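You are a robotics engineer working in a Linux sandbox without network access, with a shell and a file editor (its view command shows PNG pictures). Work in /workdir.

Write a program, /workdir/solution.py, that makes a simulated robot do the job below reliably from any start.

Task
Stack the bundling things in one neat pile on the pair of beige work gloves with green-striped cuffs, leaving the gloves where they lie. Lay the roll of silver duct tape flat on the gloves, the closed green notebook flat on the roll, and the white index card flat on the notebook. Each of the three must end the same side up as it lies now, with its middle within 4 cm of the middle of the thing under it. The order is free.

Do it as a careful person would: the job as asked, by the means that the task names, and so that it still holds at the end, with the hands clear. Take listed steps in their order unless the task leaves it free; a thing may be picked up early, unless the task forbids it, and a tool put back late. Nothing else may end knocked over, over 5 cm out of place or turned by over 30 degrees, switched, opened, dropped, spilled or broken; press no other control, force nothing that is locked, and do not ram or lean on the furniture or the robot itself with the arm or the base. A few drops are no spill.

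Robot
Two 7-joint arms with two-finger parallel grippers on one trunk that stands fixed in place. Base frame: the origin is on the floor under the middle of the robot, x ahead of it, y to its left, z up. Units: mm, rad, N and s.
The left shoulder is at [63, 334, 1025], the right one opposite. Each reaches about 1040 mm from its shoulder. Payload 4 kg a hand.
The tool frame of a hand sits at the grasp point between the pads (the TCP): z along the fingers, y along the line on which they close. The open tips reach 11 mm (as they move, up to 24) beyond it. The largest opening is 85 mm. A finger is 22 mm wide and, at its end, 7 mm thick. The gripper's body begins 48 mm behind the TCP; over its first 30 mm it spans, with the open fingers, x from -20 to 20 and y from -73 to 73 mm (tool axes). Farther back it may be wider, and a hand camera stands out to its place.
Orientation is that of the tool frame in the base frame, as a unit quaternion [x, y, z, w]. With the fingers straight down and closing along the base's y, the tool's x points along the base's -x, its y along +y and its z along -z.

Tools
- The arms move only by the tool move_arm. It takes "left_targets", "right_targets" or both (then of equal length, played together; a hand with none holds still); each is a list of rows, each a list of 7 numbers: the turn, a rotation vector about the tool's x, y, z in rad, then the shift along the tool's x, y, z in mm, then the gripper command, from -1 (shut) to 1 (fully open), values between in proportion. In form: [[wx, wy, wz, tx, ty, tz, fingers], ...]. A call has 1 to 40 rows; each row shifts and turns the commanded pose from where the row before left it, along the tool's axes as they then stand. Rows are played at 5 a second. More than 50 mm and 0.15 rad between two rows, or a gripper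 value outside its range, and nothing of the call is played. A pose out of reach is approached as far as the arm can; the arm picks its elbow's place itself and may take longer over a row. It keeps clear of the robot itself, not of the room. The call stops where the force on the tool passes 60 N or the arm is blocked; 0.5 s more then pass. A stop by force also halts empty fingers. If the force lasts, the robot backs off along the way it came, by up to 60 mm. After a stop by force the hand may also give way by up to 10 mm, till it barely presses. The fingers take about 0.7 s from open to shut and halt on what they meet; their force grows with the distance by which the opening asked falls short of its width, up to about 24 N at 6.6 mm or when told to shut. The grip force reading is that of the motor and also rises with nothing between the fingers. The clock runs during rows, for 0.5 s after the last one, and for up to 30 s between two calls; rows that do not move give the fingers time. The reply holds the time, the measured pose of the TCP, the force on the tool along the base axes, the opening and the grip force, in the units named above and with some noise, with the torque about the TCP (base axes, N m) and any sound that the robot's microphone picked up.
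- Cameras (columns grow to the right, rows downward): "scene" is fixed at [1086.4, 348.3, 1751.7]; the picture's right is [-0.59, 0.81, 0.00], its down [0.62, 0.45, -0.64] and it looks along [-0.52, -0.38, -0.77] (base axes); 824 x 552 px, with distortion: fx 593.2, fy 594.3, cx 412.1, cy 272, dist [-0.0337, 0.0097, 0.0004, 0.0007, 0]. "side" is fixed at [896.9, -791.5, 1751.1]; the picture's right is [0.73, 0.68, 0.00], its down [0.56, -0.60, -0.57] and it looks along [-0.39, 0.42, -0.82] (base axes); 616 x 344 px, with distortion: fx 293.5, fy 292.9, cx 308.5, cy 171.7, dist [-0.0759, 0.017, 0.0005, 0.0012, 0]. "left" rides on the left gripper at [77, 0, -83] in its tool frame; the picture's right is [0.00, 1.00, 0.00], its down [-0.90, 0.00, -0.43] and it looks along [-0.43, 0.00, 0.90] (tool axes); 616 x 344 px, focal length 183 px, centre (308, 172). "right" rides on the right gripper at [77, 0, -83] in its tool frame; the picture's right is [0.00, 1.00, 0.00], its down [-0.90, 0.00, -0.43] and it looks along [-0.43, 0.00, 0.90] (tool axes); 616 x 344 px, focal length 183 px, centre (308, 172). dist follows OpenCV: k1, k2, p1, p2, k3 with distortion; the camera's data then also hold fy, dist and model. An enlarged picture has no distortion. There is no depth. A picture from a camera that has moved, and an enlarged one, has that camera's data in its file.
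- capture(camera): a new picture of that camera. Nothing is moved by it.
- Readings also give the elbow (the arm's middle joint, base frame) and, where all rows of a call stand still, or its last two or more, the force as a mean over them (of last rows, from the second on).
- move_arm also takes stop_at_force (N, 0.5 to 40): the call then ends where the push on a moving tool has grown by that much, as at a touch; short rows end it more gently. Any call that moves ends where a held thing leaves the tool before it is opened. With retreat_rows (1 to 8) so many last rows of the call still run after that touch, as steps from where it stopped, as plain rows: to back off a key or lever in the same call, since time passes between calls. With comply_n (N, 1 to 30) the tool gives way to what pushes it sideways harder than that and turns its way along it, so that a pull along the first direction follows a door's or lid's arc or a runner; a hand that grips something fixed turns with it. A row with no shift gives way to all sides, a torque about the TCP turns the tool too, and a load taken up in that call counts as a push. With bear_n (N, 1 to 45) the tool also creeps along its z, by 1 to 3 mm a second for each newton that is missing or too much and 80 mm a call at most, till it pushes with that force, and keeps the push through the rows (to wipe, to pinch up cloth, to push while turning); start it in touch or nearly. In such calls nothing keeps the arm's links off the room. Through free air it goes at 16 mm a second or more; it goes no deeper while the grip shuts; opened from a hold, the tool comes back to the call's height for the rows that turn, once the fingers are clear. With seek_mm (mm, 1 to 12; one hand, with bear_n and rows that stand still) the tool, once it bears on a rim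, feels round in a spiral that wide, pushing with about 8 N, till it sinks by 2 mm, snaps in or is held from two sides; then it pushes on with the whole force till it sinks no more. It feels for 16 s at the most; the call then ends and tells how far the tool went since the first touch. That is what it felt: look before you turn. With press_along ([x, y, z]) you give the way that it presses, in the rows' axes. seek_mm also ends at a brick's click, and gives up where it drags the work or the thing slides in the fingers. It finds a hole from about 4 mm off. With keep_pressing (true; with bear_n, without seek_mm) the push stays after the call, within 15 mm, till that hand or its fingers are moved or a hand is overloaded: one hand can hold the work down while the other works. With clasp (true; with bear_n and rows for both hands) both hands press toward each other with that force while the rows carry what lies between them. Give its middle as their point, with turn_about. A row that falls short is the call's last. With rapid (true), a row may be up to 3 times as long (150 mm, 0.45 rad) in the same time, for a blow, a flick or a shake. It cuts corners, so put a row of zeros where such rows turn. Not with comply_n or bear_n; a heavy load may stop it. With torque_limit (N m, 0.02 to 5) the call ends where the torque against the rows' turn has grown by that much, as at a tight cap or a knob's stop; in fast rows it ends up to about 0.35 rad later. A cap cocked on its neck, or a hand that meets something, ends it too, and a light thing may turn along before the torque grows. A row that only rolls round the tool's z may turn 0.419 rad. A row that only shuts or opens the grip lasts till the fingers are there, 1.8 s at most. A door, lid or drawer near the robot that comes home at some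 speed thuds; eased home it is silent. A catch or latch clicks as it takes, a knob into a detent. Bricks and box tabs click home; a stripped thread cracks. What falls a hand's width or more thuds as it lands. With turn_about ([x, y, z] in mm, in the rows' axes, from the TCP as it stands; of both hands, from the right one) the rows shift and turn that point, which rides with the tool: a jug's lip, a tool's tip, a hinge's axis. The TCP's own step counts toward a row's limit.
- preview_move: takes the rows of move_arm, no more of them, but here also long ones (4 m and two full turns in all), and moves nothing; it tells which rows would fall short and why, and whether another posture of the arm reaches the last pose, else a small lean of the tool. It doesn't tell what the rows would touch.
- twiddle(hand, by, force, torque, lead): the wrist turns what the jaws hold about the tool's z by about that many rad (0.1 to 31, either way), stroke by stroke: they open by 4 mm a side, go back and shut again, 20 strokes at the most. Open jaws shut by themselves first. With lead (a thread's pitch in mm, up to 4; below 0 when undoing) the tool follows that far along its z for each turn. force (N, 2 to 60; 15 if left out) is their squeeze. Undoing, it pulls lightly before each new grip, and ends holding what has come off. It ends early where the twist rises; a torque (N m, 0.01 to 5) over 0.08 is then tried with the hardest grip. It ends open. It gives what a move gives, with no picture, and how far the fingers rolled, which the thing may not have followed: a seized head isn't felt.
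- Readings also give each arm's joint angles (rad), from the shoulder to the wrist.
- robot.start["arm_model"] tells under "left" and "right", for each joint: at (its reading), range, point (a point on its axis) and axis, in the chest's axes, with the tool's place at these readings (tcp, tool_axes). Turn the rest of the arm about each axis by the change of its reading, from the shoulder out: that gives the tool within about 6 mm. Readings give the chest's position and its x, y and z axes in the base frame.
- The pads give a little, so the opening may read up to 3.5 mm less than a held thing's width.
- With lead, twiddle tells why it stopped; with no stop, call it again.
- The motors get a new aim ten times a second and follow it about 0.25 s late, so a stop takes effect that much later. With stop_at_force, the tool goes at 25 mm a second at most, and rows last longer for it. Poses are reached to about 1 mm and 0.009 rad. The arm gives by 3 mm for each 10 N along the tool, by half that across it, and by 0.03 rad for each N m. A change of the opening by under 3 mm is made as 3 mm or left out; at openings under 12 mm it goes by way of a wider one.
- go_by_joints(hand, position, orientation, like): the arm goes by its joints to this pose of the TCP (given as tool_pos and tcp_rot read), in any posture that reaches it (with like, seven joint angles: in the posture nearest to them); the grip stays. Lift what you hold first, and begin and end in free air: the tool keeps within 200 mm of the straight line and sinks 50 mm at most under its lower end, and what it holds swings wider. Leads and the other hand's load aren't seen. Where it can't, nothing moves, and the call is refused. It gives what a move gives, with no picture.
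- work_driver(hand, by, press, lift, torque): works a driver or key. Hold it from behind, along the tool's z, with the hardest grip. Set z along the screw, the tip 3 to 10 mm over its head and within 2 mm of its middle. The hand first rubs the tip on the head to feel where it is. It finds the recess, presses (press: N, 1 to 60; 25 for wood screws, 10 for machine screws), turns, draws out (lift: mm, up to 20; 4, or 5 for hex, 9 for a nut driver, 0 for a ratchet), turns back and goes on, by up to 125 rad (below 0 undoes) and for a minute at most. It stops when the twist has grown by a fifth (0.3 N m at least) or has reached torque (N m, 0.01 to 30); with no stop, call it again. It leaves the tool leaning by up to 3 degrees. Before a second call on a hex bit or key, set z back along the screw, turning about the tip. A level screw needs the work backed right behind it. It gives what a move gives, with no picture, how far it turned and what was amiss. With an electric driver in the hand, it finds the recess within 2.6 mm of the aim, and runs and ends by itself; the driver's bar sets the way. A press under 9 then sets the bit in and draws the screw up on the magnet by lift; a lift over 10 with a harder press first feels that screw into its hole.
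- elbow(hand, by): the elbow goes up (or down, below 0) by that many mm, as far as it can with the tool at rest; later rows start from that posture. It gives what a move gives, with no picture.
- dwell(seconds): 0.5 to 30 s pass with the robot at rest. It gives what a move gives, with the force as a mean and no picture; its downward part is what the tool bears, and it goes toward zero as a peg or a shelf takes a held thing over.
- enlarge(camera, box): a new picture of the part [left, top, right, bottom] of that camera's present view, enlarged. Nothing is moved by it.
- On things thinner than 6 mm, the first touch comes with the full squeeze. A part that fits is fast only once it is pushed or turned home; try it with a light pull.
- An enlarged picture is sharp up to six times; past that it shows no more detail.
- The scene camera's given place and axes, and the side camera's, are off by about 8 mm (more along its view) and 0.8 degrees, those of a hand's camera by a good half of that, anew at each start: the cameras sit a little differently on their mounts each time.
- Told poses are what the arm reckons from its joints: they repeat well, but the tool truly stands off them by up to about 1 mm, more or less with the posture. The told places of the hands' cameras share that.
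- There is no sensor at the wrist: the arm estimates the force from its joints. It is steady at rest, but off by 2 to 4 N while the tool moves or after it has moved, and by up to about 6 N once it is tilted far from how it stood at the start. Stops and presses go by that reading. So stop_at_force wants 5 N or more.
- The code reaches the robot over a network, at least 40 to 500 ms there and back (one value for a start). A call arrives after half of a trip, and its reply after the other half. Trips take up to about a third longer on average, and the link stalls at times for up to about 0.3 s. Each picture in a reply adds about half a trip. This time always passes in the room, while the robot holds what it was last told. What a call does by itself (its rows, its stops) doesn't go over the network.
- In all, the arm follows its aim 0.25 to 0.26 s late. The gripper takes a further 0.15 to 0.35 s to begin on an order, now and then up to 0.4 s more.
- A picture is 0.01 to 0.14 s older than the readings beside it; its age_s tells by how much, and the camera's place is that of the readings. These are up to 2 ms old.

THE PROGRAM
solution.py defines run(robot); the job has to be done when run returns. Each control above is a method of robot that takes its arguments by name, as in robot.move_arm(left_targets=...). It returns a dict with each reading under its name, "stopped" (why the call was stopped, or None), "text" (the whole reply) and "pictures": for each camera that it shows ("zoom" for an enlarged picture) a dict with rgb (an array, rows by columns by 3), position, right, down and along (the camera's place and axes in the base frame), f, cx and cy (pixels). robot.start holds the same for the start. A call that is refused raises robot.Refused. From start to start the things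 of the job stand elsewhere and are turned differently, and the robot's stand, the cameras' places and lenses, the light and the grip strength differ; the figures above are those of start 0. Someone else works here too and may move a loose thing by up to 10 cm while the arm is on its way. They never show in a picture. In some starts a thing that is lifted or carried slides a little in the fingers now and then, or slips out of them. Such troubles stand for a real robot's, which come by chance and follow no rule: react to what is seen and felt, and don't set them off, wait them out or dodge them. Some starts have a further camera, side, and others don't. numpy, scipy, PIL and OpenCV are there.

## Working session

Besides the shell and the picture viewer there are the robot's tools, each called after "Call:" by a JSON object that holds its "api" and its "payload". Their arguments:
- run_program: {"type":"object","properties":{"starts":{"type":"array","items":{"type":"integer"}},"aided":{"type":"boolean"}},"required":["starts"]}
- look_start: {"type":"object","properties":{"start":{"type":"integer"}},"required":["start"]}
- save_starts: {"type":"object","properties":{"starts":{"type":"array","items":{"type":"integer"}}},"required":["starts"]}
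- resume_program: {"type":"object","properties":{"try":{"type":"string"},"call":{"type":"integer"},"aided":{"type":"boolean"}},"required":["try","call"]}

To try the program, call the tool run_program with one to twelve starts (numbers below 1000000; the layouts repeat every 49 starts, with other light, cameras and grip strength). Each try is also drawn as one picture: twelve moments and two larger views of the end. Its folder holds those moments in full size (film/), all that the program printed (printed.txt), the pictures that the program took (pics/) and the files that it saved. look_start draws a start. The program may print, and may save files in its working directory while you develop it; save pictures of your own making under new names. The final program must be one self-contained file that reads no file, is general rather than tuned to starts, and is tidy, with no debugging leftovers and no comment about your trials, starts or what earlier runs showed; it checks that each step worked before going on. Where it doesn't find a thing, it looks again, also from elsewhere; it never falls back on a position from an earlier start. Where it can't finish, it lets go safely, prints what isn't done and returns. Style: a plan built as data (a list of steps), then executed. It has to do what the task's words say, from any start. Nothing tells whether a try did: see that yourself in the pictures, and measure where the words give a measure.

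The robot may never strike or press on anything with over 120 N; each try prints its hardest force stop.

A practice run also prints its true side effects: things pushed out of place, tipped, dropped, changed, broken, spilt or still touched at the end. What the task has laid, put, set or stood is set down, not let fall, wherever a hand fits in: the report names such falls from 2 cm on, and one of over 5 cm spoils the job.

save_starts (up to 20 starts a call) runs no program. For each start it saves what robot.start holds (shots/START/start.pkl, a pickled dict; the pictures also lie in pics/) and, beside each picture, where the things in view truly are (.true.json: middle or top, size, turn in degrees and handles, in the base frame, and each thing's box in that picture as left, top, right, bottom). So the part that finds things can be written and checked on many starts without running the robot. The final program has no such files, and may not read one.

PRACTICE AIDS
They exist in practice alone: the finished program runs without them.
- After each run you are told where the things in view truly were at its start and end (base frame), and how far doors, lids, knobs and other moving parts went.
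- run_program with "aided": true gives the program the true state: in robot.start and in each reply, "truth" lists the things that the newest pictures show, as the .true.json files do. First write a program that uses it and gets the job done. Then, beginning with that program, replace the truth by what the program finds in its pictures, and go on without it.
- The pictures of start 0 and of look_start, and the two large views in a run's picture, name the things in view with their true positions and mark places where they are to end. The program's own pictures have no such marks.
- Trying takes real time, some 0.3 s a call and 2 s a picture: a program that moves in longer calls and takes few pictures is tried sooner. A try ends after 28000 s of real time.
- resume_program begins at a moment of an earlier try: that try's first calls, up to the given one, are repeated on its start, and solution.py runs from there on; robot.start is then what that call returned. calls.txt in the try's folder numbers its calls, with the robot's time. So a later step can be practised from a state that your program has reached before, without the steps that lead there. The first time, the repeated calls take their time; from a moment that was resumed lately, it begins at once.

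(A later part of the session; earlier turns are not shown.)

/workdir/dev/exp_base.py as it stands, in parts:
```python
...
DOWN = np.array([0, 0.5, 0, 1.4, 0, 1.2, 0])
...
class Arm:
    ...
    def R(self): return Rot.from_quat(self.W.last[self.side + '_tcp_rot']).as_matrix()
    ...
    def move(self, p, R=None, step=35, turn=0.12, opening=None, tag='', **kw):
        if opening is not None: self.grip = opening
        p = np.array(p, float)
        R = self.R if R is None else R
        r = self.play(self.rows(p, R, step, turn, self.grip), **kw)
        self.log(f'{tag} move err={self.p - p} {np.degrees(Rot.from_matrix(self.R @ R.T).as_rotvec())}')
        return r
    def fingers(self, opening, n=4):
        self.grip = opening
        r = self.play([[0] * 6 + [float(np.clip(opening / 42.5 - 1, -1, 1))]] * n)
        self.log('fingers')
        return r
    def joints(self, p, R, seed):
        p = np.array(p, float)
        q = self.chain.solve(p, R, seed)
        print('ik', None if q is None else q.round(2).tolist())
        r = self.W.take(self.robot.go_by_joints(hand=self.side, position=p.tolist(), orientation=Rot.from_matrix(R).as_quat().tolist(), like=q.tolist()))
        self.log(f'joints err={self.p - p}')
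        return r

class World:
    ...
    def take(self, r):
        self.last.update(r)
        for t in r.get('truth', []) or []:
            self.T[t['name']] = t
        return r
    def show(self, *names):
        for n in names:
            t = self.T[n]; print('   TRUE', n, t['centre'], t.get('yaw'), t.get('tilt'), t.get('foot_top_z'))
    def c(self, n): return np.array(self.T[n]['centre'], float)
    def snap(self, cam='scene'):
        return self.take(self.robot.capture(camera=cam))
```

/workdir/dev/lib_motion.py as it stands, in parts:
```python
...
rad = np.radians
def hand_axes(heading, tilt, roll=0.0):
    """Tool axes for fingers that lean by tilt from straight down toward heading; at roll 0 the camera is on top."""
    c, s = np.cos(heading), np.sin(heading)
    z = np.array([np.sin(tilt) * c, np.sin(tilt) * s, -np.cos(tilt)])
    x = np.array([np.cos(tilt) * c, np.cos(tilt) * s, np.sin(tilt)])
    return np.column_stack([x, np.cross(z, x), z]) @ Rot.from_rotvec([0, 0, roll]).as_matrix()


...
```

```bash
cd /workdir; sed -E 's/ M=\[[^]]*\]//; s/ z=\[[^]]*\]//; s/ q=\[[^]]*\]//' runs/004_start0/printed.txt | cut -c1-200 | head -125
```

```text
ik [-0.4, 0.1, 0.0, 2.01, -0.28, 0.64, 0.59]
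[8.0] joints err=[-0.2 -0.2  0.6] right p=[ 479.8 -450.2 1000.6] F=[-1.1, 2.0, -1.8] open=85.1 gf=0.2 stop=None
ik [-0.24, 0.07, 0.0, 2.05, -0.18, 0.6, 0.37]
[14.9] joints err=[-0.3 -0.3 -0.1] left p=[479.7 399.7 999.9] F=[1.6, -2.0, 2.2] open=85.1 gf=0.0 stop=None
   TRUE duct tape [861.0, -438.0, 744.0] -102.0 0 [720.0, 768.0]
[18.1]  move err=[0.5 1.6 0.2] [0.  0.3 0. ] right p=[ 828.6 -388.4  822. ] F=[1.2, 1.7, 0.6] open=50.5 gf=0.1 stop=None
   TRUE duct tape [861.0, -438.0, 744.0] -102.0 0 [720.0, 768.0]
[19.0]  move err=[-0.6 -0.2 -0.8] [ 0.3 -0.   0.1] right p=[ 827.5 -390.2  821. ] F=[0.7, 0.8, 0.5] open=50.2 gf=0.1 stop=None
[22.6]  move err=[ 0.6 -0.1  0.3] [-0.1 -0.2 -0. ] right p=[ 861.6 -390.1  760.3] F=[-1.7, 1.4, -1.1] open=50.2 gf=0.1 stop=None
[24.4] fingers right p=[ 861.7 -390.   760.8] F=[-0.4, 1.3, -1.0] open=22.8 gf=23.7 stop=None
   TRUE duct tape [864.0, -435.0, 744.0] -99.0 0 [720.0, 768.0]
[26.2]  move err=[-0.5 -0.2  0.4] [-0.5 -0.2  0. ] right p=[ 860.5 -390.2  810.4] F=[0.5, 2.0, -1.1] open=0.0 gf=19.7 stop=stopped in row 4 (right hand): the held thing left the tool; the commanded po
[27.8] dwell right p=[ 860.4 -390.2  810.4] F=[0.7, 2.0, -1.0] open=0.0 gf=19.3 stop=None
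   TRUE duct tape [868.0, -440.0, 744.0] -100.0 0 [720.0, 768.0]
[31.5]  move err=[ 0.  -0.2 -0.1] [-0.1  0.1  0.2] right p=[734.  -68.2 809.9] F=[-0.4, 2.6, -1.3] open=0.0 gf=19.2 stop=None
   TRUE duct tape [868.0, -440.0, 744.0] -100.0 0 [720.0, 768.0]
[33.9]  move err=[ 0.9 -0.2  2.6] [-0.  -0.  -0.4] right p=[734.9 -68.2 772.6] F=[-0.7, 1.6, 1.8] open=0.0 gf=14.5 stop=None
   TRUE duct tape [868.0, -440.0, 744.0] -100.0 0 [720.0, 768.0]
[36.1] fingers right p=[733.6 -68.  770.9] F=[-0.9, 2.6, 0.2] open=44.9 gf=0.1 stop=None
[37.3]  move err=[ 0.3 -0.9 -1. ] [ 0.1 -0.1  0.1] right p=[691.6 -68.9 849.4] F=[0.3, 2.1, -1.3] open=44.9 gf=0.0 stop=None
   TRUE duct tape [868.0, -440.0, 744.0] -100.0 0 [720.0, 768.0]
   TRUE work gloves [734.0, -117.0, 733.0] 3.0 0 [720.0, 746.0]
   TRUE notebook [606.0, -400.0, 726.0] 54.0 0 [720.0, 733.0]
[40.5]  move err=[-0.4  0.6 -0.6] [0.1 0.1 0.1] right p=[ 605.6 -399.4  777.4] F=[-0.2, 1.8, -0.4] open=39.9 gf=0.0 stop=None
[42.5]  move err=[ 0.3  0.4 12.5] [0.  0.  0.1] right p=[ 606.3 -399.6  755.5] F=[-0.2, 1.0, 0.7] open=39.9 gf=0.1 stop=stopped in row 1 (right hand): the force on the tool changed by as much as was a
[47.2]  move err=[3.6 0.5 0.4] [-0.3 -0.5  0.1] right p=[ 535.6 -479.5  755.9] F=[-1.2, 0.8, 12.4] open=35.6 gf=1.2 stop=None
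[48.6]  move err=[-2.9 -0.5 -7.4] [ 0.   0.3 -0. ] right p=[ 532.7 -480.   848.5] F=[0.7, 0.0, -1.1] open=40.3 gf=0.2 stop=None
   TRUE notebook [535.0, -472.0, 726.0] 91.0 0 [720.0, 733.0]
[51.3]  move err=[-0.2 -0.7 -0.5] [0.2 0.2 0. ] right p=[ 534.8 -472.7  777.5] F=[-0.7, 1.2, -0.7] open=40.3 gf=0.1 stop=None
[53.3]  move err=[-1.   0.3 12.5] [0.  0.2 0. ] right p=[ 534.  -471.7  755.5] F=[-0.4, 1.6, -1.2] open=40.3 gf=0.1 stop=stopped in row 1 (right hand): the force on the tool changed by as much as was 
[55.7]  move err=[ 3.7  0.  -0.3] [-0.1 -0.6 -0.5] right p=[ 535.7 -480.   755.2] F=[1.2, 1.5, 11.9] open=40.9 gf=2.1 stop=None
[57.0]  move err=[-2.9 -0.5 -7. ] [0.2 0.2 0.5] right p=[ 532.8 -480.5  848.2] F=[1.2, 0.1, -0.9] open=39.9 gf=0.0 stop=None
   TRUE notebook [531.0, -477.0, 726.0] 95.0 0 [720.0, 733.0]
[59.2]  move err=[ 0.9  0.1 -0.4] [ 0.2  0.3 -0.2] right p=[ 531.9 -476.9  777.6] F=[-0.7, 1.9, 0.2] open=39.9 gf=0.2 stop=None
[61.2]  move err=[-0.8  0.  12.5] [-0.2  0.1  0. ] right p=[ 530.2 -477.   755.5] F=[-1.5, 0.9, 0.2] open=39.9 gf=0.0 stop=stopped in row 1 (right hand): the force on the tool changed by as much as wa
[63.4]  move err=[ 4.9  1.4 -0.1] [ 0.1 -0.5 -0.3] right p=[ 536.9 -478.6  755.4] F=[3.0, 3.6, 12.8] open=41.2 gf=3.3 stop=None
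[64.6]  move err=[-4.4 -1.6 -8.2] [0.1 0.1 0.4] right p=[ 532.5 -480.2  847.2] F=[0.3, 1.1, -0.6] open=39.9 gf=0.0 stop=None
   TRUE notebook [531.0, -477.0, 726.0] 95.0 0 [720.0, 733.0]
[66.7]  move err=[ 0.5 -0.8  0. ] [-0.1  0.2  0. ] right p=[ 531.5 -477.8  778. ] F=[0.0, 1.3, 0.7] open=39.9 gf=0.0 stop=None
[68.7]  move err=[ 0.   0.5 12.7] [0.1 0.3 0. ] right p=[ 531.  -476.5  755.7] F=[0.9, 1.3, -0.3] open=39.9 gf=0.0 stop=stopped in row 2 (right hand): the force on the tool changed by as much as was a
[71.0]  move err=[ 4.2  0.7 -0.2] [ 0.1 -0.5 -0.3] right p=[ 536.2 -479.3  755.5] F=[2.5, 2.4, 9.8] open=40.9 gf=2.9 stop=None
[72.2]  move err=[-3.8 -0.1 -7.6] [-0.1 -0.  -0. ] right p=[ 532.4 -479.4  847.9] F=[1.3, -0.1, 0.0] open=39.9 gf=0.2 stop=None
   TRUE notebook [528.0, -481.0, 726.0] 97.0 0 [720.0, 733.0]
[74.2]  move err=[ 0.2  0.4 -0.3] [-0.1  0.4  0.1] right p=[ 528.2 -480.6  777.7] F=[1.3, 0.3, -0.9] open=39.9 gf=0.1 stop=None
[76.0]  move err=[ 0.3 -0.2 12.5] [ 0.1 -0.   0.2] right p=[ 528.3 -481.2  755.5] F=[0.0, -1.0, 0.0] open=39.9 gf=0.1 stop=stopped in row 1 (right hand): the force on the tool changed by as much as wa
[78.3]  move err=[ 2.4 -1.1 -0.1] [-0.  -0.5 -0.6] right p=[ 534.4 -481.1  755.4] F=[-0.7, 0.6, 12.0] open=40.9 gf=1.9 stop=None
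[79.5]  move err=[-2.3  1.1 -7.4] [-0.1  0.1  0.3] right p=[ 532.1 -480.   848. ] F=[0.0, 2.6, -0.5] open=39.9 gf=0.1 stop=None
   TRUE bundle card [539.0, 359.0, 721.0] 169.0 0 [720.0, 722.0]
[83.0]  move err=[ 0.  -0.3 -0.2] [-0.1  0.1 -0. ] left p=[539.  358.7 766.8] F=[0.3, -2.5, -0.1] open=40.3 gf=0.1 stop=None
[84.9]  move err=[-0.3  0.2 12.7] [-0.2  0.  -0. ] left p=[538.7 359.2 744.7] F=[1.8, 0.6, 2.7] open=40.3 gf=0.2 stop=stopped in row 1 (left hand): the force on the tool changed by as much as was aske
[86.9]  move err=[ 3.2 -1.2 -0.2] [ 0.  -0.4  0.1] left p=[515.2 378.8 744.5] F=[-0.1, -2.1, 7.9] open=39.9 gf=1.1 stop=None
[88.1]  move err=[-3.1  0.7 -4.4] [0.2 0.4 0. ] left p=[512.1 379.5 840.1] F=[-0.5, -1.3, 0.5] open=39.3 gf=0.1 stop=None
   TRUE bundle card [519.0, 376.0, 721.0] 148.0 0 [720.0, 722.0]
[89.7]  move err=[ 0.4  0.7 -1.4] [ 0.   0.2 -0.2] left p=[519.4 376.7 765.6] F=[-1.1, 0.2, -1.4] open=39.3 gf=0.0 stop=None
[91.5]  move err=[ 0.2 -0.1 12.9] [-0.3 -0.   0.2] left p=[519.2 375.9 744.9] F=[-0.8, -0.1, 1.7] open=39.3 gf=0.6 stop=stopped in row 1 (left hand): the force on the tool changed by as much as was as
[92.5]  move err=[ 2.9 -0.6 -0.4] [ 0.1 -0.3 -0. ] left p=[514.9 379.4 744.5] F=[0.6, -1.4, 6.4] open=39.6 gf=0.1 stop=None
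[93.7]  move err=[-2.4 -0.1 -3.1] [-0.   0.   0.1] left p=[512.5 379.3 841.4] F=[-0.5, -1.0, 0.0] open=39.3 gf=0.0 stop=None
   TRUE bundle card [515.0, 379.0, 721.0] 144.0 0 [720.0, 722.0]
[95.3]  move err=[ 0.   0.7 -0.7] [-0.   0.3 -0.1] left p=[515.  379.7 766.3] F=[-0.7, 0.7, -0.2] open=39.3 gf=0.1 stop=None
[97.2]  move err=[ 0.4  0.6 12.9] [ 0.1  0.2 -0.1] left p=[515.4 379.6 744.9] F=[-0.6, -0.5, 2.3] open=39.3 gf=0.0 stop=stopped in row 1 (left hand): the force on the tool changed by as much as was as
[98.0]  move err=[ 1.1 -1.2 -0.2] [-0.  -0.3  0.3] left p=[513.1 378.8 744.7] F=[2.6, 0.4, 5.4] open=39.6 gf=0.4 stop=None
[99.4]  move err=[-1.7  1.  -2.6] [-0.1 -0.2 -0. ] left p=[511.4 379.8 842.1] F=[-0.4, -1.1, -1.0] open=39.3 gf=0.1 stop=None
   TRUE bundle card [514.0, 379.0, 721.0] 141.0 0 [720.0, 722.0]
ik [-1.35, 1.24, 0.0, 1.67, 2.04, -1.68, 1.36]
[108.2] joints err=[0.2 0.  0.4] right p=[ 398.3 -591.3  857.4] F=[-0.4, 2.1, -1.8] open=39.9 gf=0.1 stop=None
[110.0]  move err=[ 0.1  0.  -0.1] [-0.1 -0.   0.2] right p=[ 398.2 -591.3  726.9] F=[-0.1, 1.7, -1.6] open=44.9 gf=0.1 stop=None
[114.4]  move err=[-1.1 -0.2 -0.2] [-0.1  0.1  0.1] right p=[ 465.9 -533.7  726.8] F=[-0.7, 0.9, -0.3] open=44.9 gf=0.1 stop=None
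tip corner x 489.8236414551694
   TRUE notebook [529.0, -482.0, 726.0] 98.0 0 [720.0, 733.0]
[115.5]  move err=[ 0.6  0.3 -0.1] [-0.1  0.1  0.1] right p=[ 462.7 -536.6  726.7] F=[0.4, 1.7, -1.1] open=44.9 gf=0.0 stop=None
[117.3] fingers right p=[ 462.9 -536.8  727.3] F=[-0.3, 2.0, 1.8] open=13.2 gf=23.9 stop=None
   TRUE notebook [529.0, -482.0, 726.0] 98.0 0 [720.0, 733.0]
[118.7]  move err=[-0.2 -0.6 -0.5] [-0.3  0.2  0.1] right p=[ 462.7 -537.4  756.8] F=[1.3, 1.1, -5.4] open=12.9 gf=23.7 stop=None
[120.3] dwell right p=[ 462.7 -537.2  756.5] F=[1.4, 1.1, -5.5] open=12.9 gf=23.6 stop=None
   TRUE notebook [528.0, -482.0, 754.0] 99.0 1 [745.0, 763.0]
[122.3]  move err=[-0.4 -0.3 -0.6] [-0.  -0.1  0.1] right p=[ 462.3 -537.5  829.4] F=[1.4, 2.5, -4.5] open=12.9 gf=23.8 stop=None
   TRUE notebook [528.0, -482.0, 828.0] 99.0 1 [820.0, 836.0]
   TRUE duct tape [868.0, -440.0, 744.0] -100.0 0 [720.0, 768.0]
[127.0]  move err=[ 1.4 -0.7  1.3] [-0.1 -0.1  0.2] right p=[ 803.7 -496.2  830.7] F=[-0.2, 2.5, -3.3] open=12.9 gf=24.3 stop=None
   TRUE notebook [870.0, -441.0, 829.0] 99.0 1 [821.0, 837.0]
   TRUE duct tape [868.0, -440.0, 744.0] -100.0 0 [720.0, 768.0]
[129.6]  move err=[ 0.1  0.7 -0.7] [ 0.1  0.  -0.1] right p=[ 803.8 -495.5  790. ] F=[0.0, 0.9, -4.1] open=12.9 gf=23.8 stop=None
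   TRUE notebook [870.0, -441.0, 789.0] 98.0 1 [781.0, 797.0]
   TRUE duct tape [868.0, -440.0, 744.0] -100.0 0 [720.0, 768.0]
[131.8] fingers right p=[ 803.9 -495.7  790. ] F=[1.0, 2.1, -2.3] open=32.0 gf=0.3 stop=None
   TRUE notebook [870.0, -441.0, 777.0] 98.0 3 [765.0, 789.0]
[133.4]  move err=[0.1 0.5 0.4] [ 0.1 -0.  -0.2] right p=[ 761.9 -530.6  790.4] F=[1.8, 1.4, -4.3] open=32.0 gf=0.7 stop=None
[135.2]  move err=[ 0.5 -0.1 -0.2] [-0.1  0.3  0.2] right p=[ 762.4 -530.7  870.2] F=[0.7, 1.6, -2.3] open=33.7 gf=2.8 stop=None
   TRUE notebook [833.0, -473.0, 825.0] 101.0 26 [763.0, 887.0]
   TRUE duct tape [868.0, -440.0, 744.0] -100.0 0 [720.0, 768.0]
   TRUE work gloves [734.0, -117.0, 733.0] 3.0 0 [720.0, 746.0]
[136.3]  move err=[335.4 -28.4 -26.4] [-0.   0.3  0.1] right p=[ 735.4 -528.4  873.6] F=[0.4, 1.4, -2.5] open=32.3 gf=1.1 stop=stopped in row 1 (right hand): the held thing left the tool; the commande
ik [-1.23, 1.24, 0.0, 2.05, 1.92, -1.52, 1.71]
[145.9] joints err=[-0.2  0.4  0. ] left p=[415.  462.3 851. ] F=[-0.3, -2.4, -2.3] open=39.3 gf=0.2 stop=None
[147.5]  move err=[ 0.3 -0.5 -0.1] [-0.  -0.1 -0.1] left p=[423.1 455.  720.9] F=[1.9, -1.7, -1.6] open=35.3 gf=0.1 stop=None
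[150.8]  move err=[-6.9  4.3  0. ] [ 0.1  0.2 -0.1] left p=[465.7 418.  721. ] F=[-1.2, -2.7, -1.7] open=35.3 gf=0.0 stop=stopped in row 2 (left hand): the force on the tool changed by as much as was 
tip corner x 490.38968589828846
[151.6]  move err=[0.6 0.9 0.1] [-0.3 -0.1  0.4] left p=[463.2 421.5 721.1] F=[0.5, -0.6, -1.5] open=35.3 gf=0.1 stop=None
   TRUE bundle card [514.0, 379.0, 721.0] 141.0 0 [720.0, 722.0]
[153.6] fingers left p=[463.2 421.2 721.3] F=[0.6, -0.8, -0.2] open=2.3 gf=18.0 stop=None
   TRUE bundle card [514.0, 379.0, 722.0] 141.0 0 [720.0, 723.0]
[155.9]  move err=[ 0.2 -0.3 -0.4] [ 0.5 -0.  -0.1] left p=[463.4 420.9 834.6] F=[0.6, -1.2, -1.4] open=2.3 gf=18.3 stop=None
   TRUE bundle card [514.0, 378.0, 834.0] 141.0 0 [833.0, 836.0]
[166.1]  move err=[-25.1  56.    3.6] [-0.   0.3  3.1] left p=[ 767.  -303.8  838.6] F=[-0.4, -0.9, -1.4] open=2.3 gf=18.6 stop=None
   TRUE bundle card [784.0, -368.0, 839.0] 106.0 1 [837.0, 841.0]
   TRUE notebook [816.0, -460.0, 824.0] 103.0 25 [763.0, 885.0]
[167.2]  move err=[-25.3  53.7 -46.5] [-0.   0.3  3.1] left p=[ 766.8 -306.1  841.5] F=[-0.3, -1.6, -0.3] open=2.3 gf=17.9 stop=None
   TRUE bundle card [784.0, -370.0, 842.0] 106.0 1 [840.0, 844.0]
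   TRUE notebook [816.0, -460.0, 824.0] 102.0 25 [764.0, 884.0]
[169.5] fingers left p=[ 767.  -305.8  841.7] F=[-0.2, -1.4, -0.7] open=24.8 gf=0.1 stop=None
   TRUE bundle card [784.0, -369.0, 831.0] 104.0 23 [811.0, 851.0]
   TRUE notebook [816.0, -460.0, 824.0] 102.0 25 [764.0, 884.0]
[171.1]  move err=[-0.4 -0.7  0.4] [-0.1 -0.1  0.1] left p=[ 759.3 -272.3  842.1] F=[-0.9, -0.9, -1.2] open=24.8 gf=0.0 stop=None
[173.1] fingers left p=[ 759.6 -271.9  842.2] F=[-1.3, -1.2, -1.2] open=2.3 gf=18.3 stop=None
[175.0]  move err=[-26.9  67.3 -36. ] [-0.  -0.   0.3] left p=[ 765.2 -292.5  853. ] F=[-0.5, -1.4, -0.8] open=2.3 gf=18.6 stop=None
   TRUE bundle card [803.0, -355.0, 854.0] 117.0 1 [851.0, 857.0]
   TRUE notebook [816.0, -460.0, 824.0] 102.0 24 [764.0, 883.0]
[177.0]  move err=[-0.4  0.4  0.1] [-0.2 -0.1  0.1] left p=[ 756.5 -253.   853.1] F=[-0.1, -1.1, -1.8] open=2.3 gf=18.0 stop=None
[178.3]  move err=[ 0.3 -0.4  0.3] [ 0.2  0.2 -0.3] left p=[ 756.8 -253.4  953.4] F=[-1.4, -1.6, -1.2] open=2.3 gf=18.1 stop=None
   TRUE bundle card [794.0, -316.0, 954.0] 117.0 1 [951.0, 956.0]
   TRUE notebook [817.0, -459.0, 823.0] 102.0 24 [764.0, 883.0]
```

View /workdir/runs/004_start0/film.png

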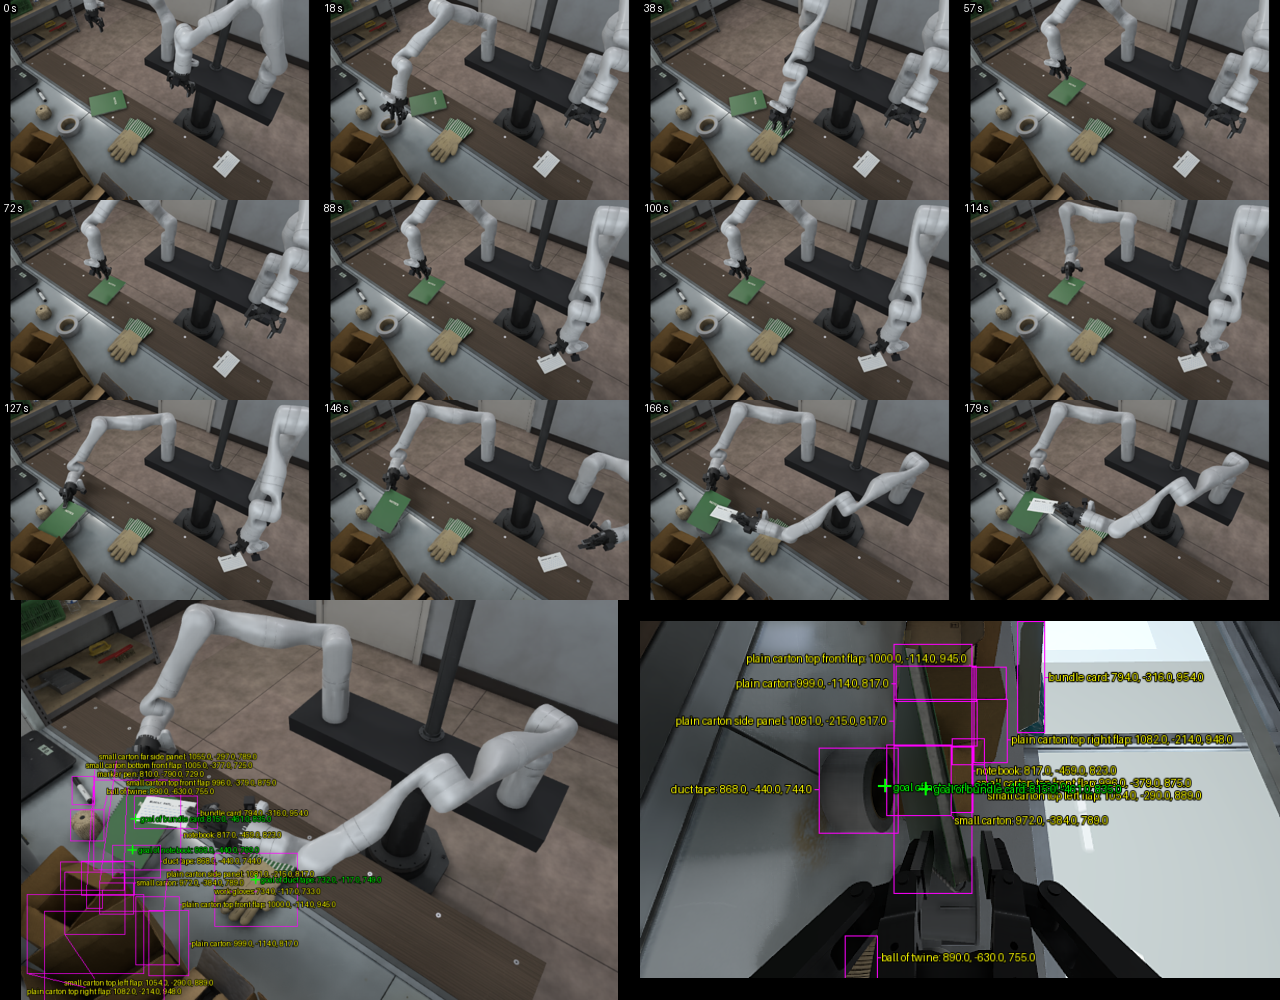

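```bash
cd /workdir; cat > dev/e3.py <<'E'

def run(robot):
    W = World(robot); R, L = W.R, W.L
    R.joints([480, -450, 1000], hand_axes(0, rad(25)), DOWN)
    for tilt, depth, op in [(28, 8, 50), (28, 14, 50), (10, 12, 45), (40, 8, 50), (40, 14, 50), (48, 10, 50), (20, 16, 45)]:
        A = hand_axes(rad(0), rad(tilt))
        off = np.array([0, 48, 0])
        print('---- tilt', tilt, 'depth', depth)
        for k in range(2):
            W.snap()
            tape = W.c('duct tape')
            g = np.array([*tape[:2], 768 - depth]) + off
            R.move(g - A[:, 2] * 70, A, opening=op)
        W.show('duct tape')
        R.move(g, A, stop_at_force=10)
        R.fingers(0, 3)
        W.snap('right'); W.show('duct tape')
        R.move(g + [0, 0, 45], A, step=10)
        W.snap('right'); W.show('duct tape')
        R.move(g + [0, 60, 45], A, step=20)
        R.move(g + [0, 0, 45], A, step=20)
        W.snap('right'); W.show('duct tape')
        R.move(g - [0, 0, 5], A, stop_at_force=6)
        R.fingers(op)
        R.move(R.p - A[:, 2] * 70, A)
E
cat dev/lib_motion.py dev/exp_base.py dev/e3.py > solution.py
```

```text
(no output)
```

Call:
{"api": "run_program", "payload": {"starts": [7,10], "aided": true}}

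```text
start 7: the program ran to its end; ended at 148 s after 106 calls; force stops 0; side effects: none; picture: runs/005_start7/film.png
truly, at the start (base frame, mm): duct tape middle [741.0, -407.0, 744.0], turned -14.0 degrees; work gloves middle [588.0, -70.0, 733.0], turned 53.0 degrees; notebook middle [581.0, -663.0, 726.0], turned -17.0 degrees; bundle card middle [652.0, 140.0, 721.0], turned 24.0 degrees
truly, at the end (base frame, mm): duct tape middle [714.0, -326.0, 744.0], turned 14.0 degrees; work gloves middle [588.0, -70.0, 733.0], turned 53.0 degrees; notebook middle [581.0, -663.0, 726.0], turned -17.0 degrees; bundle card middle [652.0, 140.0, 721.0], turned 24.0 degrees; small carton middle [918.0, -386.0, 789.0], turned -78.0 degrees; small carton top front flap middle [943.0, -381.0, 875.0], turned to 48.0 degrees (shut 90.0, open 0.0); plain carton middle [949.0, -114.0, 817.0], turned -106.0 degrees; small carton far side panel middle [1001.0, -298.0, 789.0], turned to 0.0 degrees (shut 0.0, open 88.0); small carton top left flap middle [999.0, -291.0, 889.0], turned to -12.0 degrees (shut 90.0, open 0.0); plain carton tape length middle [947.0, -113.0, 729.0], turned to -90.2 degrees (shut 0.0, open 165.0); plain carton top front flap middle [950.0, -114.0, 945.0], turned to 2.0 degrees (shut 90.0, open 0.0); plain carton side panel middle [1031.0, -215.0, 817.0], turned to -0.0 degrees (shut 0.0, open 88.0); plain carton top right flap middle [1032.0, -214.0, 948.0], turned to 1.1 degrees (shut 90.0, open 0.0); small carton side panel middle [1029.0, -433.0, 789.0], turned to -0.0 degrees (shut 0.0, open 88.0); ball of twine middle [840.0, -630.0, 755.0], turned -90.0 degrees; small carton top right flap middle [1032.0, -444.0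, 887.0], turned to -20.0 degrees (shut 90.0, open 0.0)
truly, parts that move: small carton tape length turns from 0 (shut) to 165 (open) degrees: -90.1 at the start, -90.1 to -90.1 on the way, -90.1 at the end; small carton top front flap turns from 90 (shut) to 0 (open) degrees: 48 at the start, 48 to 48 on the way, 48 at the end; small carton far side panel turns from 0 (shut) to 88 (open) degrees: 0 at the start, 0 to 0 on the way, 0 at the end; small carton top left flap turns from 90 (shut) to 0 (open) degrees: -12 at the start, -12 to -12 on the way, -12 at the end; small carton side panel turns from 0 (shut) to 88 (open) degrees: -0 at the start, -0 to -0 on the way, -0 at the end; small carton top right flap turns from 90 (shut) to 0 (open) degrees: -20 at the start, -20 to -20 on the way, -20 at the end; plain carton side panel turns from 0 (shut) to 88 (open) degrees: -0 at the start, -0 to -0 on the way, -0 at the end; plain carton tape length turns from 0 (shut) to 165 (open) degrees: -90.2 at the start, -90.2 to -90.2 on the way, -90.2 at the end
2 -0.4  0.2] [ 0.1 -0.   0. ] right p=[ 689.3 -280.4  818. ] z=[ 34.3   0.2 -93.9] F=[-0.4, 1.5, 2.7] M=[-0.15, 0.23, 0.22] open=45.2 gf=0.0 q=[0.18, 0.78, 0.15, 1.55, -0.17, 0.48, 0.04] stop=None
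[131.1]  move err=[-0.6  0.1  0.7] [ 0.1 -0.1  0. ] right p=[ 687.5 -279.9  818.5] z=[ 34.4   0.2 -93.9] F=[-0.6, -0.2, 2.4] M=[0.18, 0.19, 0.24] open=45.2 gf=0.2 q=[0.18, 0.78, 0.15, 1.56, -0.17, 0.47, 0.04] stop=None
   TRUE duct tape [712.0, -328.0, 744.0] 13.0 0 [720.0, 768.0]
[134.6]  move err=[-0.1  0.2 -0.8] [-0.2  0.2  0.1] right p=[ 711.9 -279.8  751.2] z=[ 33.9  -0.4 -94.1] F=[0.8, -0.3, 2.4] M=[0.19, 0.36, 0.03] open=45.2 gf=0.2 q=[0.17, 0.93, 0.13, 1.47, -0.18, 0.4, 0.04] stop=None
[136.5] fingers right p=[ 712.2 -279.8  752.1] z=[ 33.7   0.  -94.1] F=[2.0, -1.1, 1.1] M=[0.32, 0.51, 0.13] open=21.2 gf=26.9 q=[0.16, 0.93, 0.13, 1.47, -0.18, 0.4, 0.05] stop=None
   TRUE duct tape [713.0, -325.0, 744.0] 14.0 0 [720.0, 768.0]
[138.5]  move err=[-0.3  0.  -0.6] [-0.2 -0.   0.1] right p=[ 711.7 -280.   796.4] z=[ 34.3  -0.4 -93.9] F=[0.4, -0.7, -3.0] M=[0.49, 0.22, 0.08] open=21.2 gf=27.3 q=[0.18, 0.86, 0.15, 1.47, -0.17, 0.48, 0.04] stop=None
   TRUE duct tape [713.0, -325.0, 789.0] 14.0 0 [764.0, 813.0]
[140.4]  move err=[ 0.4 -0.5 -0.2] [-0.2 -0.  -0. ] right p=[ 712.4 -220.5  796.8] z=[ 34.3  -0.4 -93.9] F=[0.1, -0.6, -2.2] M=[0.21, 0.04, 0.06] open=21.2 gf=26.9 q=[0.31, 0.87, 0.2, 1.43, -0.16, 0.51, -0.08] stop=None
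[141.7]  move err=[-1.   1.4  0.4] [ 0.6 -0.2  0.1] right p=[ 711.  -278.6  797.4] z=[ 34.5   1.  -93.9] F=[1.3, 1.7, -2.3] M=[0.07, 0.27, 0.04] open=21.2 gf=27.0 q=[0.16, 0.85, 0.13, 1.47, -0.17, 0.48, 0.04] stop=None
   TRUE duct tape [712.0, -324.0, 789.0] 14.0 1 [765.0, 814.0]
[144.9]  move err=[ 0.7 -0.7  5.4] [-0.1 -0.1 -0. ] right p=[ 712.7 -280.7  752.4] z=[ 34.4  -0.2 -93.9] F=[1.1, 0.2, 1.8] M=[0.08, 0.47, 0.15] open=21.2 gf=26.6 q=[0.16, 0.93, 0.12, 1.48, -0.17, 0.39, 0.04] stop=stopped in row 2 (right hand): the force on the tool changed by as much as was asked; the commanded pose now lies on the row's line, as far along as the tool got
[146.8] fingers right p=[ 712.6 -280.7  752.3] z=[ 34.4  -0.2 -93.9] F=[1.0, 0.0, 2.5] M=[0.04, 0.4, 0.11] open=44.8 gf=0.1 q=[0.16, 0.93, 0.13, 1.48, -0.17, 0.39, 0.04] stop=None
[148.0]  move err=[-0.2  0.1 -0.2] [-0.1 -0.1 -0. ] right p=[ 688.5 -280.6  817.9] z=[ 34.4  -0.2 -93.9] F=[-1.4, 0.9, 2.0] M=[0.01, 0.07, -0.08] open=44.8 gf=0.0 q=[0.18, 0.78, 0.14, 1.55, -0.15, 0.47, 0.03] stop=None

start 10: the program ran to its end; ended at 140 s after 106 calls; force stops 0; side effects: none; picture: runs/005_start10/film.png
truly, at the start (base frame, mm): duct tape middle [765.0, -366.0, 744.0], turned -129.0 degrees; work gloves middle [545.0, -183.0, 733.0], turned -8.0 degrees; notebook middle [550.0, -628.0, 726.0], turned -174.0 degrees; bundle card middle [592.0, 449.0, 721.0], turned -113.0 degrees
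truly, at the end (base frame, mm): duct tape middle [782.0, -308.0, 744.0], turned -113.0 degrees; work gloves middle [545.0, -183.0, 733.0], turned -8.0 degrees; notebook middle [550.0, -628.0, 726.0], turned -174.0 degrees; bundle card middle [592.0, 449.0, 721.0], turned -113.0 degrees; small carton middle [918.0, -336.0, 789.0], turned -78.0 degrees; small carton tape length middle [916.0, -336.0, 738.0], turned to -90.1 degrees (shut 0.0, open 165.0); small carton top front flap middle [943.0, -331.0, 875.0], turned to 48.0 degrees (shut 90.0, open 0.0); small carton bottom front flap middle [951.0, -329.0, 725.0], turned to 89.9 degrees (shut 90.0, open 0.0); small carton far side panel middle [1001.0, -248.0, 789.0], turned to 0.0 degrees (shut 0.0, open 88.0); small carton top left flap middle [999.0, -241.0, 889.0], turned to -12.0 degrees (shut 90.0, open 0.0); small carton bottom left flap middle [1008.0, -281.0, 722.0], turned to 90.1 degrees (shut 90.0, open 0.0); plain carton middle [949.0, -64.0, 817.0], turned -106.0 degrees; plain carton tape length middle [947.0, -63.0, 729.0], turned to -90.2 degrees (shut 0.0, open 165.0); plain carton side panel middle [1031.0, -165.0, 817.0], turned to -0.0 degrees (shut 0.0, open 88.0); small carton bottom right flap middle [1022.0, -349.0, 722.0], turned to 90.1 degrees (shut 90.0, open 0.0); small carton side panel middle [1029.0, -383.0, 789.0], turned to -0.0 degrees (shut 0.0, open 88.0)
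truly, parts that move: small carton tape length turns from 0 (shut) to 165 (open) degrees: -90.1 at the start, -90.1 to -90.1 on the way, -90.1 at the end; small carton top front flap turns from 90 (shut) to 0 (open) degrees: 48 at the start, 48 to 48 on the way, 48 at the end; small carton bottom front flap turns from 90 (shut) to 0 (open) degrees: 89.9 at the start, 89.9 to 89.9 on the way, 89.9 at the end; small carton far side panel turns from 0 (shut) to 88 (open) degrees: 0 at the start, 0 to 0 on the way, 0 at the end; small carton top left flap turns from 90 (shut) to 0 (open) degrees: -12 at the start, -12 to -12 on the way, -12 at the end; small carton bottom left flap turns from 90 (shut) to 0 (open) degrees: 90.1 at the start, 90.1 to 90.1 on the way, 90.1 at the end; small carton side panel turns from 0 (shut) to 88 (open) degrees: -0 at the start, -0 to -0 on the way, -0 at the end; small carton bottom right flap turns from 90 (shut) to 0 (open) degrees: 90.1 at the start, 90.1 to 90.1 on the way, 90.1 at the end
  0.1] right p=[ 755.7 -262.9  816.8] z=[ 33.5   0.  -94.2] F=[-0.5, -2.5, -0.2] M=[0.58, -0.07, 0.09] open=44.8 gf=0.1 q=[0.2, 0.92, 0.17, 1.24, -0.16, 0.65, -0.0] stop=None
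[122.4]  move err=[-0.4  0.   0.5] [ 0.2 -0.  -0.1] right p=[ 754.7 -262.   818.3] z=[ 34.3   0.4 -93.9] F=[0.1, -2.4, -0.4] M=[0.69, -0.02, 0.14] open=44.8 gf=0.0 q=[0.19, 0.91, 0.17, 1.26, -0.16, 0.64, 0.0] stop=None
   TRUE duct tape [779.0, -310.0, 744.0] -115.0 0 [720.0, 768.0]
[125.8]  move err=[ 0.5  0.2 -0.6] [-0.  -0.2  0.1] right p=[ 779.5 -261.8  751.4] z=[ 34.5   0.  -93.9] F=[-1.0, -1.3, 1.6] M=[0.42, -0.07, -0.18] open=44.8 gf=0.0 q=[0.18, 1.06, 0.16, 1.17, -0.17, 0.57, -0.0] stop=None
[127.6] fingers right p=[ 779.3 -261.5  752.1] z=[ 34.3   0.4 -93.9] F=[-1.3, -1.2, 1.8] M=[0.46, -0.15, -0.16] open=21.5 gf=36.6 q=[0.18, 1.05, 0.15, 1.17, -0.17, 0.58, 0.0] stop=None
   TRUE duct tape [781.0, -307.0, 744.0] -113.0 1 [720.0, 769.0]
[129.3]  move err=[-0.8 -0.1  0. ] [-0.6  0.1  0. ] right p=[ 778.2 -262.1  797. ] z=[ 34.1  -1.  -94. ] F=[0.6, -2.3, -3.2] M=[0.8, -0.03, -0.05] open=21.5 gf=36.4 q=[0.19, 0.99, 0.18, 1.15, -0.16, 0.67, -0.02] stop=None
   TRUE duct tape [780.0, -308.0, 790.0] -113.0 1 [764.0, 815.0]
[130.9]  move err=[ 0.6 -0.9 -0.4] [-0.2 -0.  -0.2] right p=[ 779.6 -202.9  796.6] z=[ 34.3  -0.4 -93.9] F=[0.5, -2.0, -2.8] M=[0.56, -0.05, -0.11] open=21.5 gf=36.6 q=[0.3, 1.01, 0.21, 1.1, -0.15, 0.7, -0.12] stop=None
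[132.8]  move err=[-0.5  0.2 -1.1] [ 0.3 -0.   0.1] right p=[ 778.5 -261.8  795.9] z=[ 34.3   0.6 -93.9] F=[0.7, -1.3, -2.0] M=[0.5, 0.27, 0.09] open=21.5 gf=36.6 q=[0.18, 0.99, 0.16, 1.16, -0.16, 0.66, -0.01] stop=None
   TRUE duct tape [780.0, -308.0, 788.0] -113.0 0 [764.0, 813.0]
[135.8]  move err=[1.  0.2 4.8] [ 0.3 -0.   0.1] right p=[ 780.  -261.8  751.8] z=[ 34.3   0.6 -93.9] F=[0.1, -2.1, -1.1] M=[0.53, -0.02, 0.21] open=21.5 gf=36.9 q=[0.17, 1.06, 0.14, 1.16, -0.16, 0.58, -0.0] stop=stopped in row 2 (right hand): the force on the tool changed by as much as was asked; the commanded pose now lies on the row's line, as far along as the tool got
[138.3] fingers right p=[ 778.9 -261.4  752.7] z=[ 34.8   0.  -93.7] F=[0.0, -1.8, -0.3] M=[0.46, -0.07, 0.19] open=45.2 gf=0.0 q=[0.18, 1.05, 0.15, 1.18, -0.16, 0.57, -0.01] stop=None
[139.4]  move err=[ 1.1  0.  -0.6] [0.2 0.4 0.2] right p=[ 756.1 -261.4  817.9] z=[ 33.5   0.4 -94.2] F=[0.0, -1.5, -1.1] M=[0.44, -0.13, 0.06] open=45.2 gf=0.0 q=[0.19, 0.91, 0.16, 1.24, -0.15, 0.65, -0.01] stop=None
```

```bash
cd /workdir; for r in runs/005_start7 runs/005_start10; do echo $r; grep -E "^----|TRUE|fingers.*gf=[1-9][0-9]|held|force on" $r/printed.txt | sed -E 's/ M=\[[^]]*\]//; s/ z=\[[^]]*\]//; s/ q=\[[^]]*\]//; s/move err.*right p/p/' | cut -c1-130; done
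```

```text
runs/005_start7
---- tilt 28 depth 8
   TRUE duct tape [695.0, -346.0, 744.0] -3.0 0 [720.0, 768.0]
[19.2] fingers right p=[ 695.  -296.8  759.8] F=[-1.5, -0.3, 3.4] open=22.4 gf=26.5 stop=None
   TRUE duct tape [699.0, -343.0, 744.0] 0.0 0 [720.0, 769.0]
   TRUE duct tape [698.0, -345.0, 790.0] 0.0 1 [764.0, 815.0]
   TRUE duct tape [699.0, -344.0, 789.0] 0.0 0 [765.0, 814.0]
[27.3]  p=[ 695.3 -297.9  759.8] F=[0.1, -0.6, -0.9] open=22.4 gf=26.6 stop=stopped in row 2 (right hand): the force on the tool c
---- tilt 28 depth 14
   TRUE duct tape [698.0, -345.0, 744.0] 0.0 0 [720.0, 768.0]
[38.3] fingers right p=[ 697.6 -298.4  753.8] F=[1.1, 0.0, 2.6] open=24.0 gf=26.4 stop=None
   TRUE duct tape [697.0, -344.0, 745.0] 0.0 1 [720.0, 769.0]
   TRUE duct tape [697.0, -342.0, 789.0] -1.0 1 [765.0, 814.0]
   TRUE duct tape [698.0, -342.0, 791.0] 0.0 1 [766.0, 816.0]
[46.6]  p=[ 698.8 -297.2  753.5] F=[0.0, 0.2, 1.2] open=23.6 gf=27.1 stop=stopped in row 2 (right hand): the force on the tool cha
---- tilt 10 depth 12
   TRUE duct tape [699.0, -343.0, 744.0] 0.0 0 [720.0, 768.0]
[58.1] fingers right p=[ 698.9 -295.2  755.9] F=[0.6, -0.4, 2.8] open=21.6 gf=26.9 stop=None
   TRUE duct tape [700.0, -342.0, 744.0] 1.0 0 [720.0, 768.0]
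   TRUE duct tape [701.0, -342.0, 789.0] 2.0 1 [765.0, 814.0]
   TRUE duct tape [701.0, -342.0, 790.0] 1.0 1 [765.0, 814.0]
[66.3]  p=[ 698.6 -295.3  756.1] F=[-0.4, -0.7, 0.2] open=21.6 gf=26.5 stop=stopped in row 2 (right hand): the force on the tool c
---- tilt 40 depth 8
   TRUE duct tape [700.0, -342.0, 744.0] 1.0 0 [720.0, 768.0]
[78.2] fingers right p=[ 699.4 -293.9  760.3] F=[-1.0, 0.4, 4.4] open=25.2 gf=26.6 stop=None
   TRUE duct tape [701.0, -339.0, 744.0] 2.0 0 [720.0, 768.0]
   TRUE duct tape [704.0, -339.0, 788.0] 4.0 3 [761.0, 816.0]
   TRUE duct tape [704.0, -339.0, 788.0] 4.0 3 [761.0, 815.0]
[86.2]  p=[ 699.7 -294.8  763.2] F=[-0.9, 0.9, -0.8] open=23.6 gf=26.9 stop=stopped in row 2 (right hand): the force on the tool c
---- tilt 40 depth 14
   TRUE duct tape [704.0, -340.0, 744.0] 5.0 0 [720.0, 768.0]
[97.4] fingers right p=[ 703.6 -292.8  756.4] F=[-1.0, -0.8, 5.5] open=27.6 gf=25.7 stop=None
   TRUE duct tape [702.0, -336.0, 744.0] 3.0 0 [720.0, 768.0]
   TRUE duct tape [706.0, -336.0, 783.0] 7.0 7 [751.0, 814.0]
   TRUE duct tape [708.0, -336.0, 785.0] 8.0 6 [755.0, 816.0]
[105.3]  p=[ 703.6 -292.1  762.4] F=[-0.9, -0.9, 1.1] open=24.0 gf=25.4 stop=stopped in row 2 (right hand): the force on the tool 
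---- tilt 48 depth 10
   TRUE duct tape [708.0, -334.0, 744.0] 9.0 0 [720.0, 768.0]
[117.0] fingers right p=[ 708.9 -287.3  760.8] F=[0.3, -0.5, 7.4] open=27.2 gf=26.7 stop=None
   TRUE duct tape [708.0, -330.0, 744.0] 9.0 0 [720.0, 768.0]
   TRUE duct tape [710.0, -329.0, 781.0] 12.0 4 [752.0, 810.0]
   TRUE duct tape [710.0, -330.0, 784.0] 12.0 3 [756.0, 813.0]
[124.7]  p=[ 707.9 -285.4  765.6] F=[0.8, -0.7, -1.1] open=24.8 gf=26.8 stop=stopped in row 2 (right hand): the force on the tool 
---- tilt 20 depth 16
   TRUE duct tape [712.0, -328.0, 744.0] 13.0 0 [720.0, 768.0]
[136.5] fingers right p=[ 712.2 -279.8  752.1] F=[2.0, -1.1, 1.1] open=21.2 gf=26.9 stop=None
   TRUE duct tape [713.0, -325.0, 744.0] 14.0 0 [720.0, 768.0]
   TRUE duct tape [713.0, -325.0, 789.0] 14.0 0 [764.0, 813.0]
   TRUE duct tape [712.0, -324.0, 789.0] 14.0 1 [765.0, 814.0]
[144.9]  p=[ 712.7 -280.7  752.4] F=[1.1, 0.2, 1.8] open=21.2 gf=26.6 stop=stopped in row 2 (right hand): the force on the tool ch
runs/005_start10
---- tilt 28 depth 8
   TRUE duct tape [765.0, -366.0, 744.0] -129.0 0 [720.0, 768.0]
[18.3] fingers right p=[ 765.5 -318.2  759.9] F=[0.4, -2.0, 1.2] open=23.2 gf=36.8 stop=None
   TRUE duct tape [769.0, -364.0, 744.0] -125.0 0 [720.0, 768.0]
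   TRUE duct tape [768.0, -363.0, 790.0] -125.0 1 [764.0, 815.0]
   TRUE duct tape [768.0, -364.0, 789.0] -125.0 0 [764.0, 813.0]
[25.4]  p=[ 764.6 -317.8  763.9] F=[0.9, -2.1, -1.7] open=22.5 gf=36.5 stop=stopped in row 2 (right hand): the force on the tool c
---- tilt 28 depth 14
   TRUE duct tape [771.0, -363.0, 744.0] -122.0 0 [720.0, 768.0]
[35.8] fingers right p=[ 770.5 -315.   753.4] F=[0.8, -3.5, 1.4] open=23.5 gf=36.5 stop=None
   TRUE duct tape [772.0, -360.0, 744.0] -121.0 0 [720.0, 769.0]
   TRUE duct tape [772.0, -360.0, 790.0] -121.0 1 [765.0, 815.0]
   TRUE duct tape [775.0, -362.0, 789.0] -118.0 4 [760.0, 818.0]
[43.6]  p=[ 770.5 -316.1  757.2] F=[0.3, -1.7, -2.6] open=22.5 gf=37.1 stop=stopped in row 2 (right hand): the force on the tool c
---- tilt 10 depth 12
   TRUE duct tape [775.0, -361.0, 744.0] -117.0 0 [720.0, 768.0]
[55.1] fingers right p=[ 774.5 -312.8  755.7] F=[-1.3, -0.8, -0.2] open=21.2 gf=36.6 stop=None
   TRUE duct tape [776.0, -359.0, 744.0] -115.0 0 [720.0, 769.0]
   TRUE duct tape [777.0, -360.0, 790.0] -115.0 1 [765.0, 815.0]
   TRUE duct tape [777.0, -358.0, 790.0] -114.0 3 [763.0, 818.0]
[62.5]  p=[ 774.8 -312.9  758.2] F=[-0.8, -2.4, -0.8] open=20.8 gf=36.9 stop=stopped in row 2 (right hand): the force on the tool 
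---- tilt 40 depth 8
   TRUE duct tape [777.0, -360.0, 744.0] -114.0 0 [720.0, 768.0]
[73.5] fingers right p=[ 776.4 -312.2  760.6] F=[-0.9, -2.7, 1.7] open=23.5 gf=36.9 stop=None
   TRUE duct tape [781.0, -357.0, 744.0] -110.0 0 [720.0, 768.0]
   TRUE duct tape [782.0, -357.0, 788.0] -110.0 0 [764.0, 812.0]
[76.8]  p=[ 777.4 -252.6  805.6] F=[0.3, -2.3, -0.1] open=0.0 gf=29.5 stop=stopped in row 4 (right hand): the held thing left the 
   TRUE duct tape [763.0, -321.0, 744.0] -135.0 0 [720.0, 768.0]
[80.3]  p=[ 777.6 -312.6  779.5] F=[-0.2, -1.2, -0.3] open=0.0 gf=29.3 stop=stopped in row 2 (right hand): the force on the tool c
---- tilt 40 depth 14
   TRUE duct tape [770.0, -313.0, 744.0] -123.0 0 [720.0, 768.0]
[92.3] fingers right p=[ 770.1 -264.8  755.4] F=[2.8, -1.4, 3.3] open=28.0 gf=37.2 stop=None
   TRUE duct tape [769.0, -308.0, 744.0] -125.0 0 [720.0, 768.0]
   TRUE duct tape [772.0, -308.0, 785.0] -121.0 5 [754.0, 816.0]
   TRUE duct tape [773.0, -309.0, 787.0] -121.0 5 [757.0, 818.0]
[99.4]  p=[ 770.3 -266.7  760.9] F=[0.9, -1.2, -0.7] open=24.8 gf=36.8 stop=stopped in row 2 (right hand): the force on the tool c
---- tilt 48 depth 10
   TRUE duct tape [774.0, -311.0, 744.0] -120.0 0 [720.0, 768.0]
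[109.9] fingers right p=[ 774.2 -265.   759.9] F=[2.1, -2.4, 2.9] open=28.5 gf=36.6 stop=None
   TRUE duct tape [774.0, -308.0, 744.0] -120.0 0 [720.0, 768.0]
[112.2]  p=[ 773.2 -261.6  799.6] F=[1.1, -1.3, 0.0] open=0.0 gf=30.0 stop=stopped in row 5 (right hand): the held thing left the 
   TRUE duct tape [778.0, -311.0, 744.0] -115.0 0 [720.0, 768.0]
[113.3]  p=[ 773.9 -246.9  800.7] F=[1.0, -2.1, 1.2] open=0.0 gf=29.9 stop=stopped in row 1 (right hand): the held thing left the 
   TRUE duct tape [778.0, -311.0, 744.0] -115.0 0 [720.0, 768.0]
[116.5]  p=[ 774.2 -262.9  790.9] F=[1.0, -1.8, 1.0] open=0.0 gf=29.9 stop=stopped in row 1 (right hand): the force on the tool ch
---- tilt 20 depth 16
   TRUE duct tape [779.0, -310.0, 744.0] -115.0 0 [720.0, 768.0]
[127.6] fingers right p=[ 779.3 -261.5  752.1] F=[-1.3, -1.2, 1.8] open=21.5 gf=36.6 stop=None
   TRUE duct tape [781.0, -307.0, 744.0] -113.0 1 [720.0, 769.0]
   TRUE duct tape [780.0, -308.0, 790.0] -113.0 1 [764.0, 815.0]
   TRUE duct tape [780.0, -308.0, 788.0] -113.0 0 [764.0, 813.0]
[135.8]  p=[ 780.  -261.8  751.8] F=[0.1, -2.1, -1.1] open=21.5 gf=36.9 stop=stopped in row 2 (right hand): the force on the tool 
```

```bash
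cd /workdir; cat > dev/e4.py <<'E'

def run(robot):
    import pickle
    W = World(robot); R, L = W.R, W.L
    data = []
    def keep(tag, r):
        for k, p in r['pictures'].items():
            data.append((tag, k, p, dict(W.T)))
    def zoom(arm, pic, c, half):
        d = np.array([[c[0] + a, c[1] + b, c[2]] for a in (-half, half) for b in (-half, half)]) - pic['position']
        z = d @ pic['along']; u = pic['cx'] + pic['f'] * (d @ pic['right']) / z; v = pic['cy'] + pic['f'] * (d @ pic['down']) / z
        box = [int(max(0, u.min())), int(max(0, v.min())), int(min(616, u.max())), int(min(344, v.max()))]
        r = W.take(robot.enlarge(camera=arm.side, box=box))
        print(box, r['text'], r['pictures']['zoom']['rgb'].shape)
        return r
    for arm in (R, L):
        s = arm.s
        arm.joints([540, -380 * s, 1050], hand_axes(0, rad(30)), DOWN)
    for arm in (R, L):
        s = arm.s
        keep('cal0' + arm.side, W.snap(arm.side))
        keep('full' + arm.side, W.take(robot.enlarge(camera=arm.side, box=[0, 0, 616, 344])))
        for k, (p, h, t) in enumerate([([600, -280, 930], 65, 25), ([600, -440, 930], -65, 25), ([520, -360, 900], 0, 45)]):
            arm.move(np.array(p) * [1, s, 1], hand_axes(rad(h * s), rad(t)), step=45, turn=0.14)
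            keep(f'cal{k + 1}' + arm.side, W.snap(arm.side))
        for n in (['duct tape', 'notebook', 'work gloves'] if s > 0 else ['bundle card', 'work gloves']):
            c = W.c(n)
            arm.move([min(c[0] - 90, 740), c[1], 960], hand_axes(0, rad(30)), step=45, turn=0.14)
            r = W.snap(arm.side); keep('near' + n, r)
            keep('zoom' + n, zoom(arm, r['pictures'][arm.side], W.c(n), 170 if n in ('notebook', 'work gloves') else 110))
        arm.move([540, -380 * s, 1050], hand_axes(0, rad(30)), step=45, turn=0.14)
    pickle.dump(data, open('data.pkl', 'wb'))
E
cat dev/lib_motion.py dev/exp_base.py dev/e4.py > solution.py
```

```text
(no output)
```

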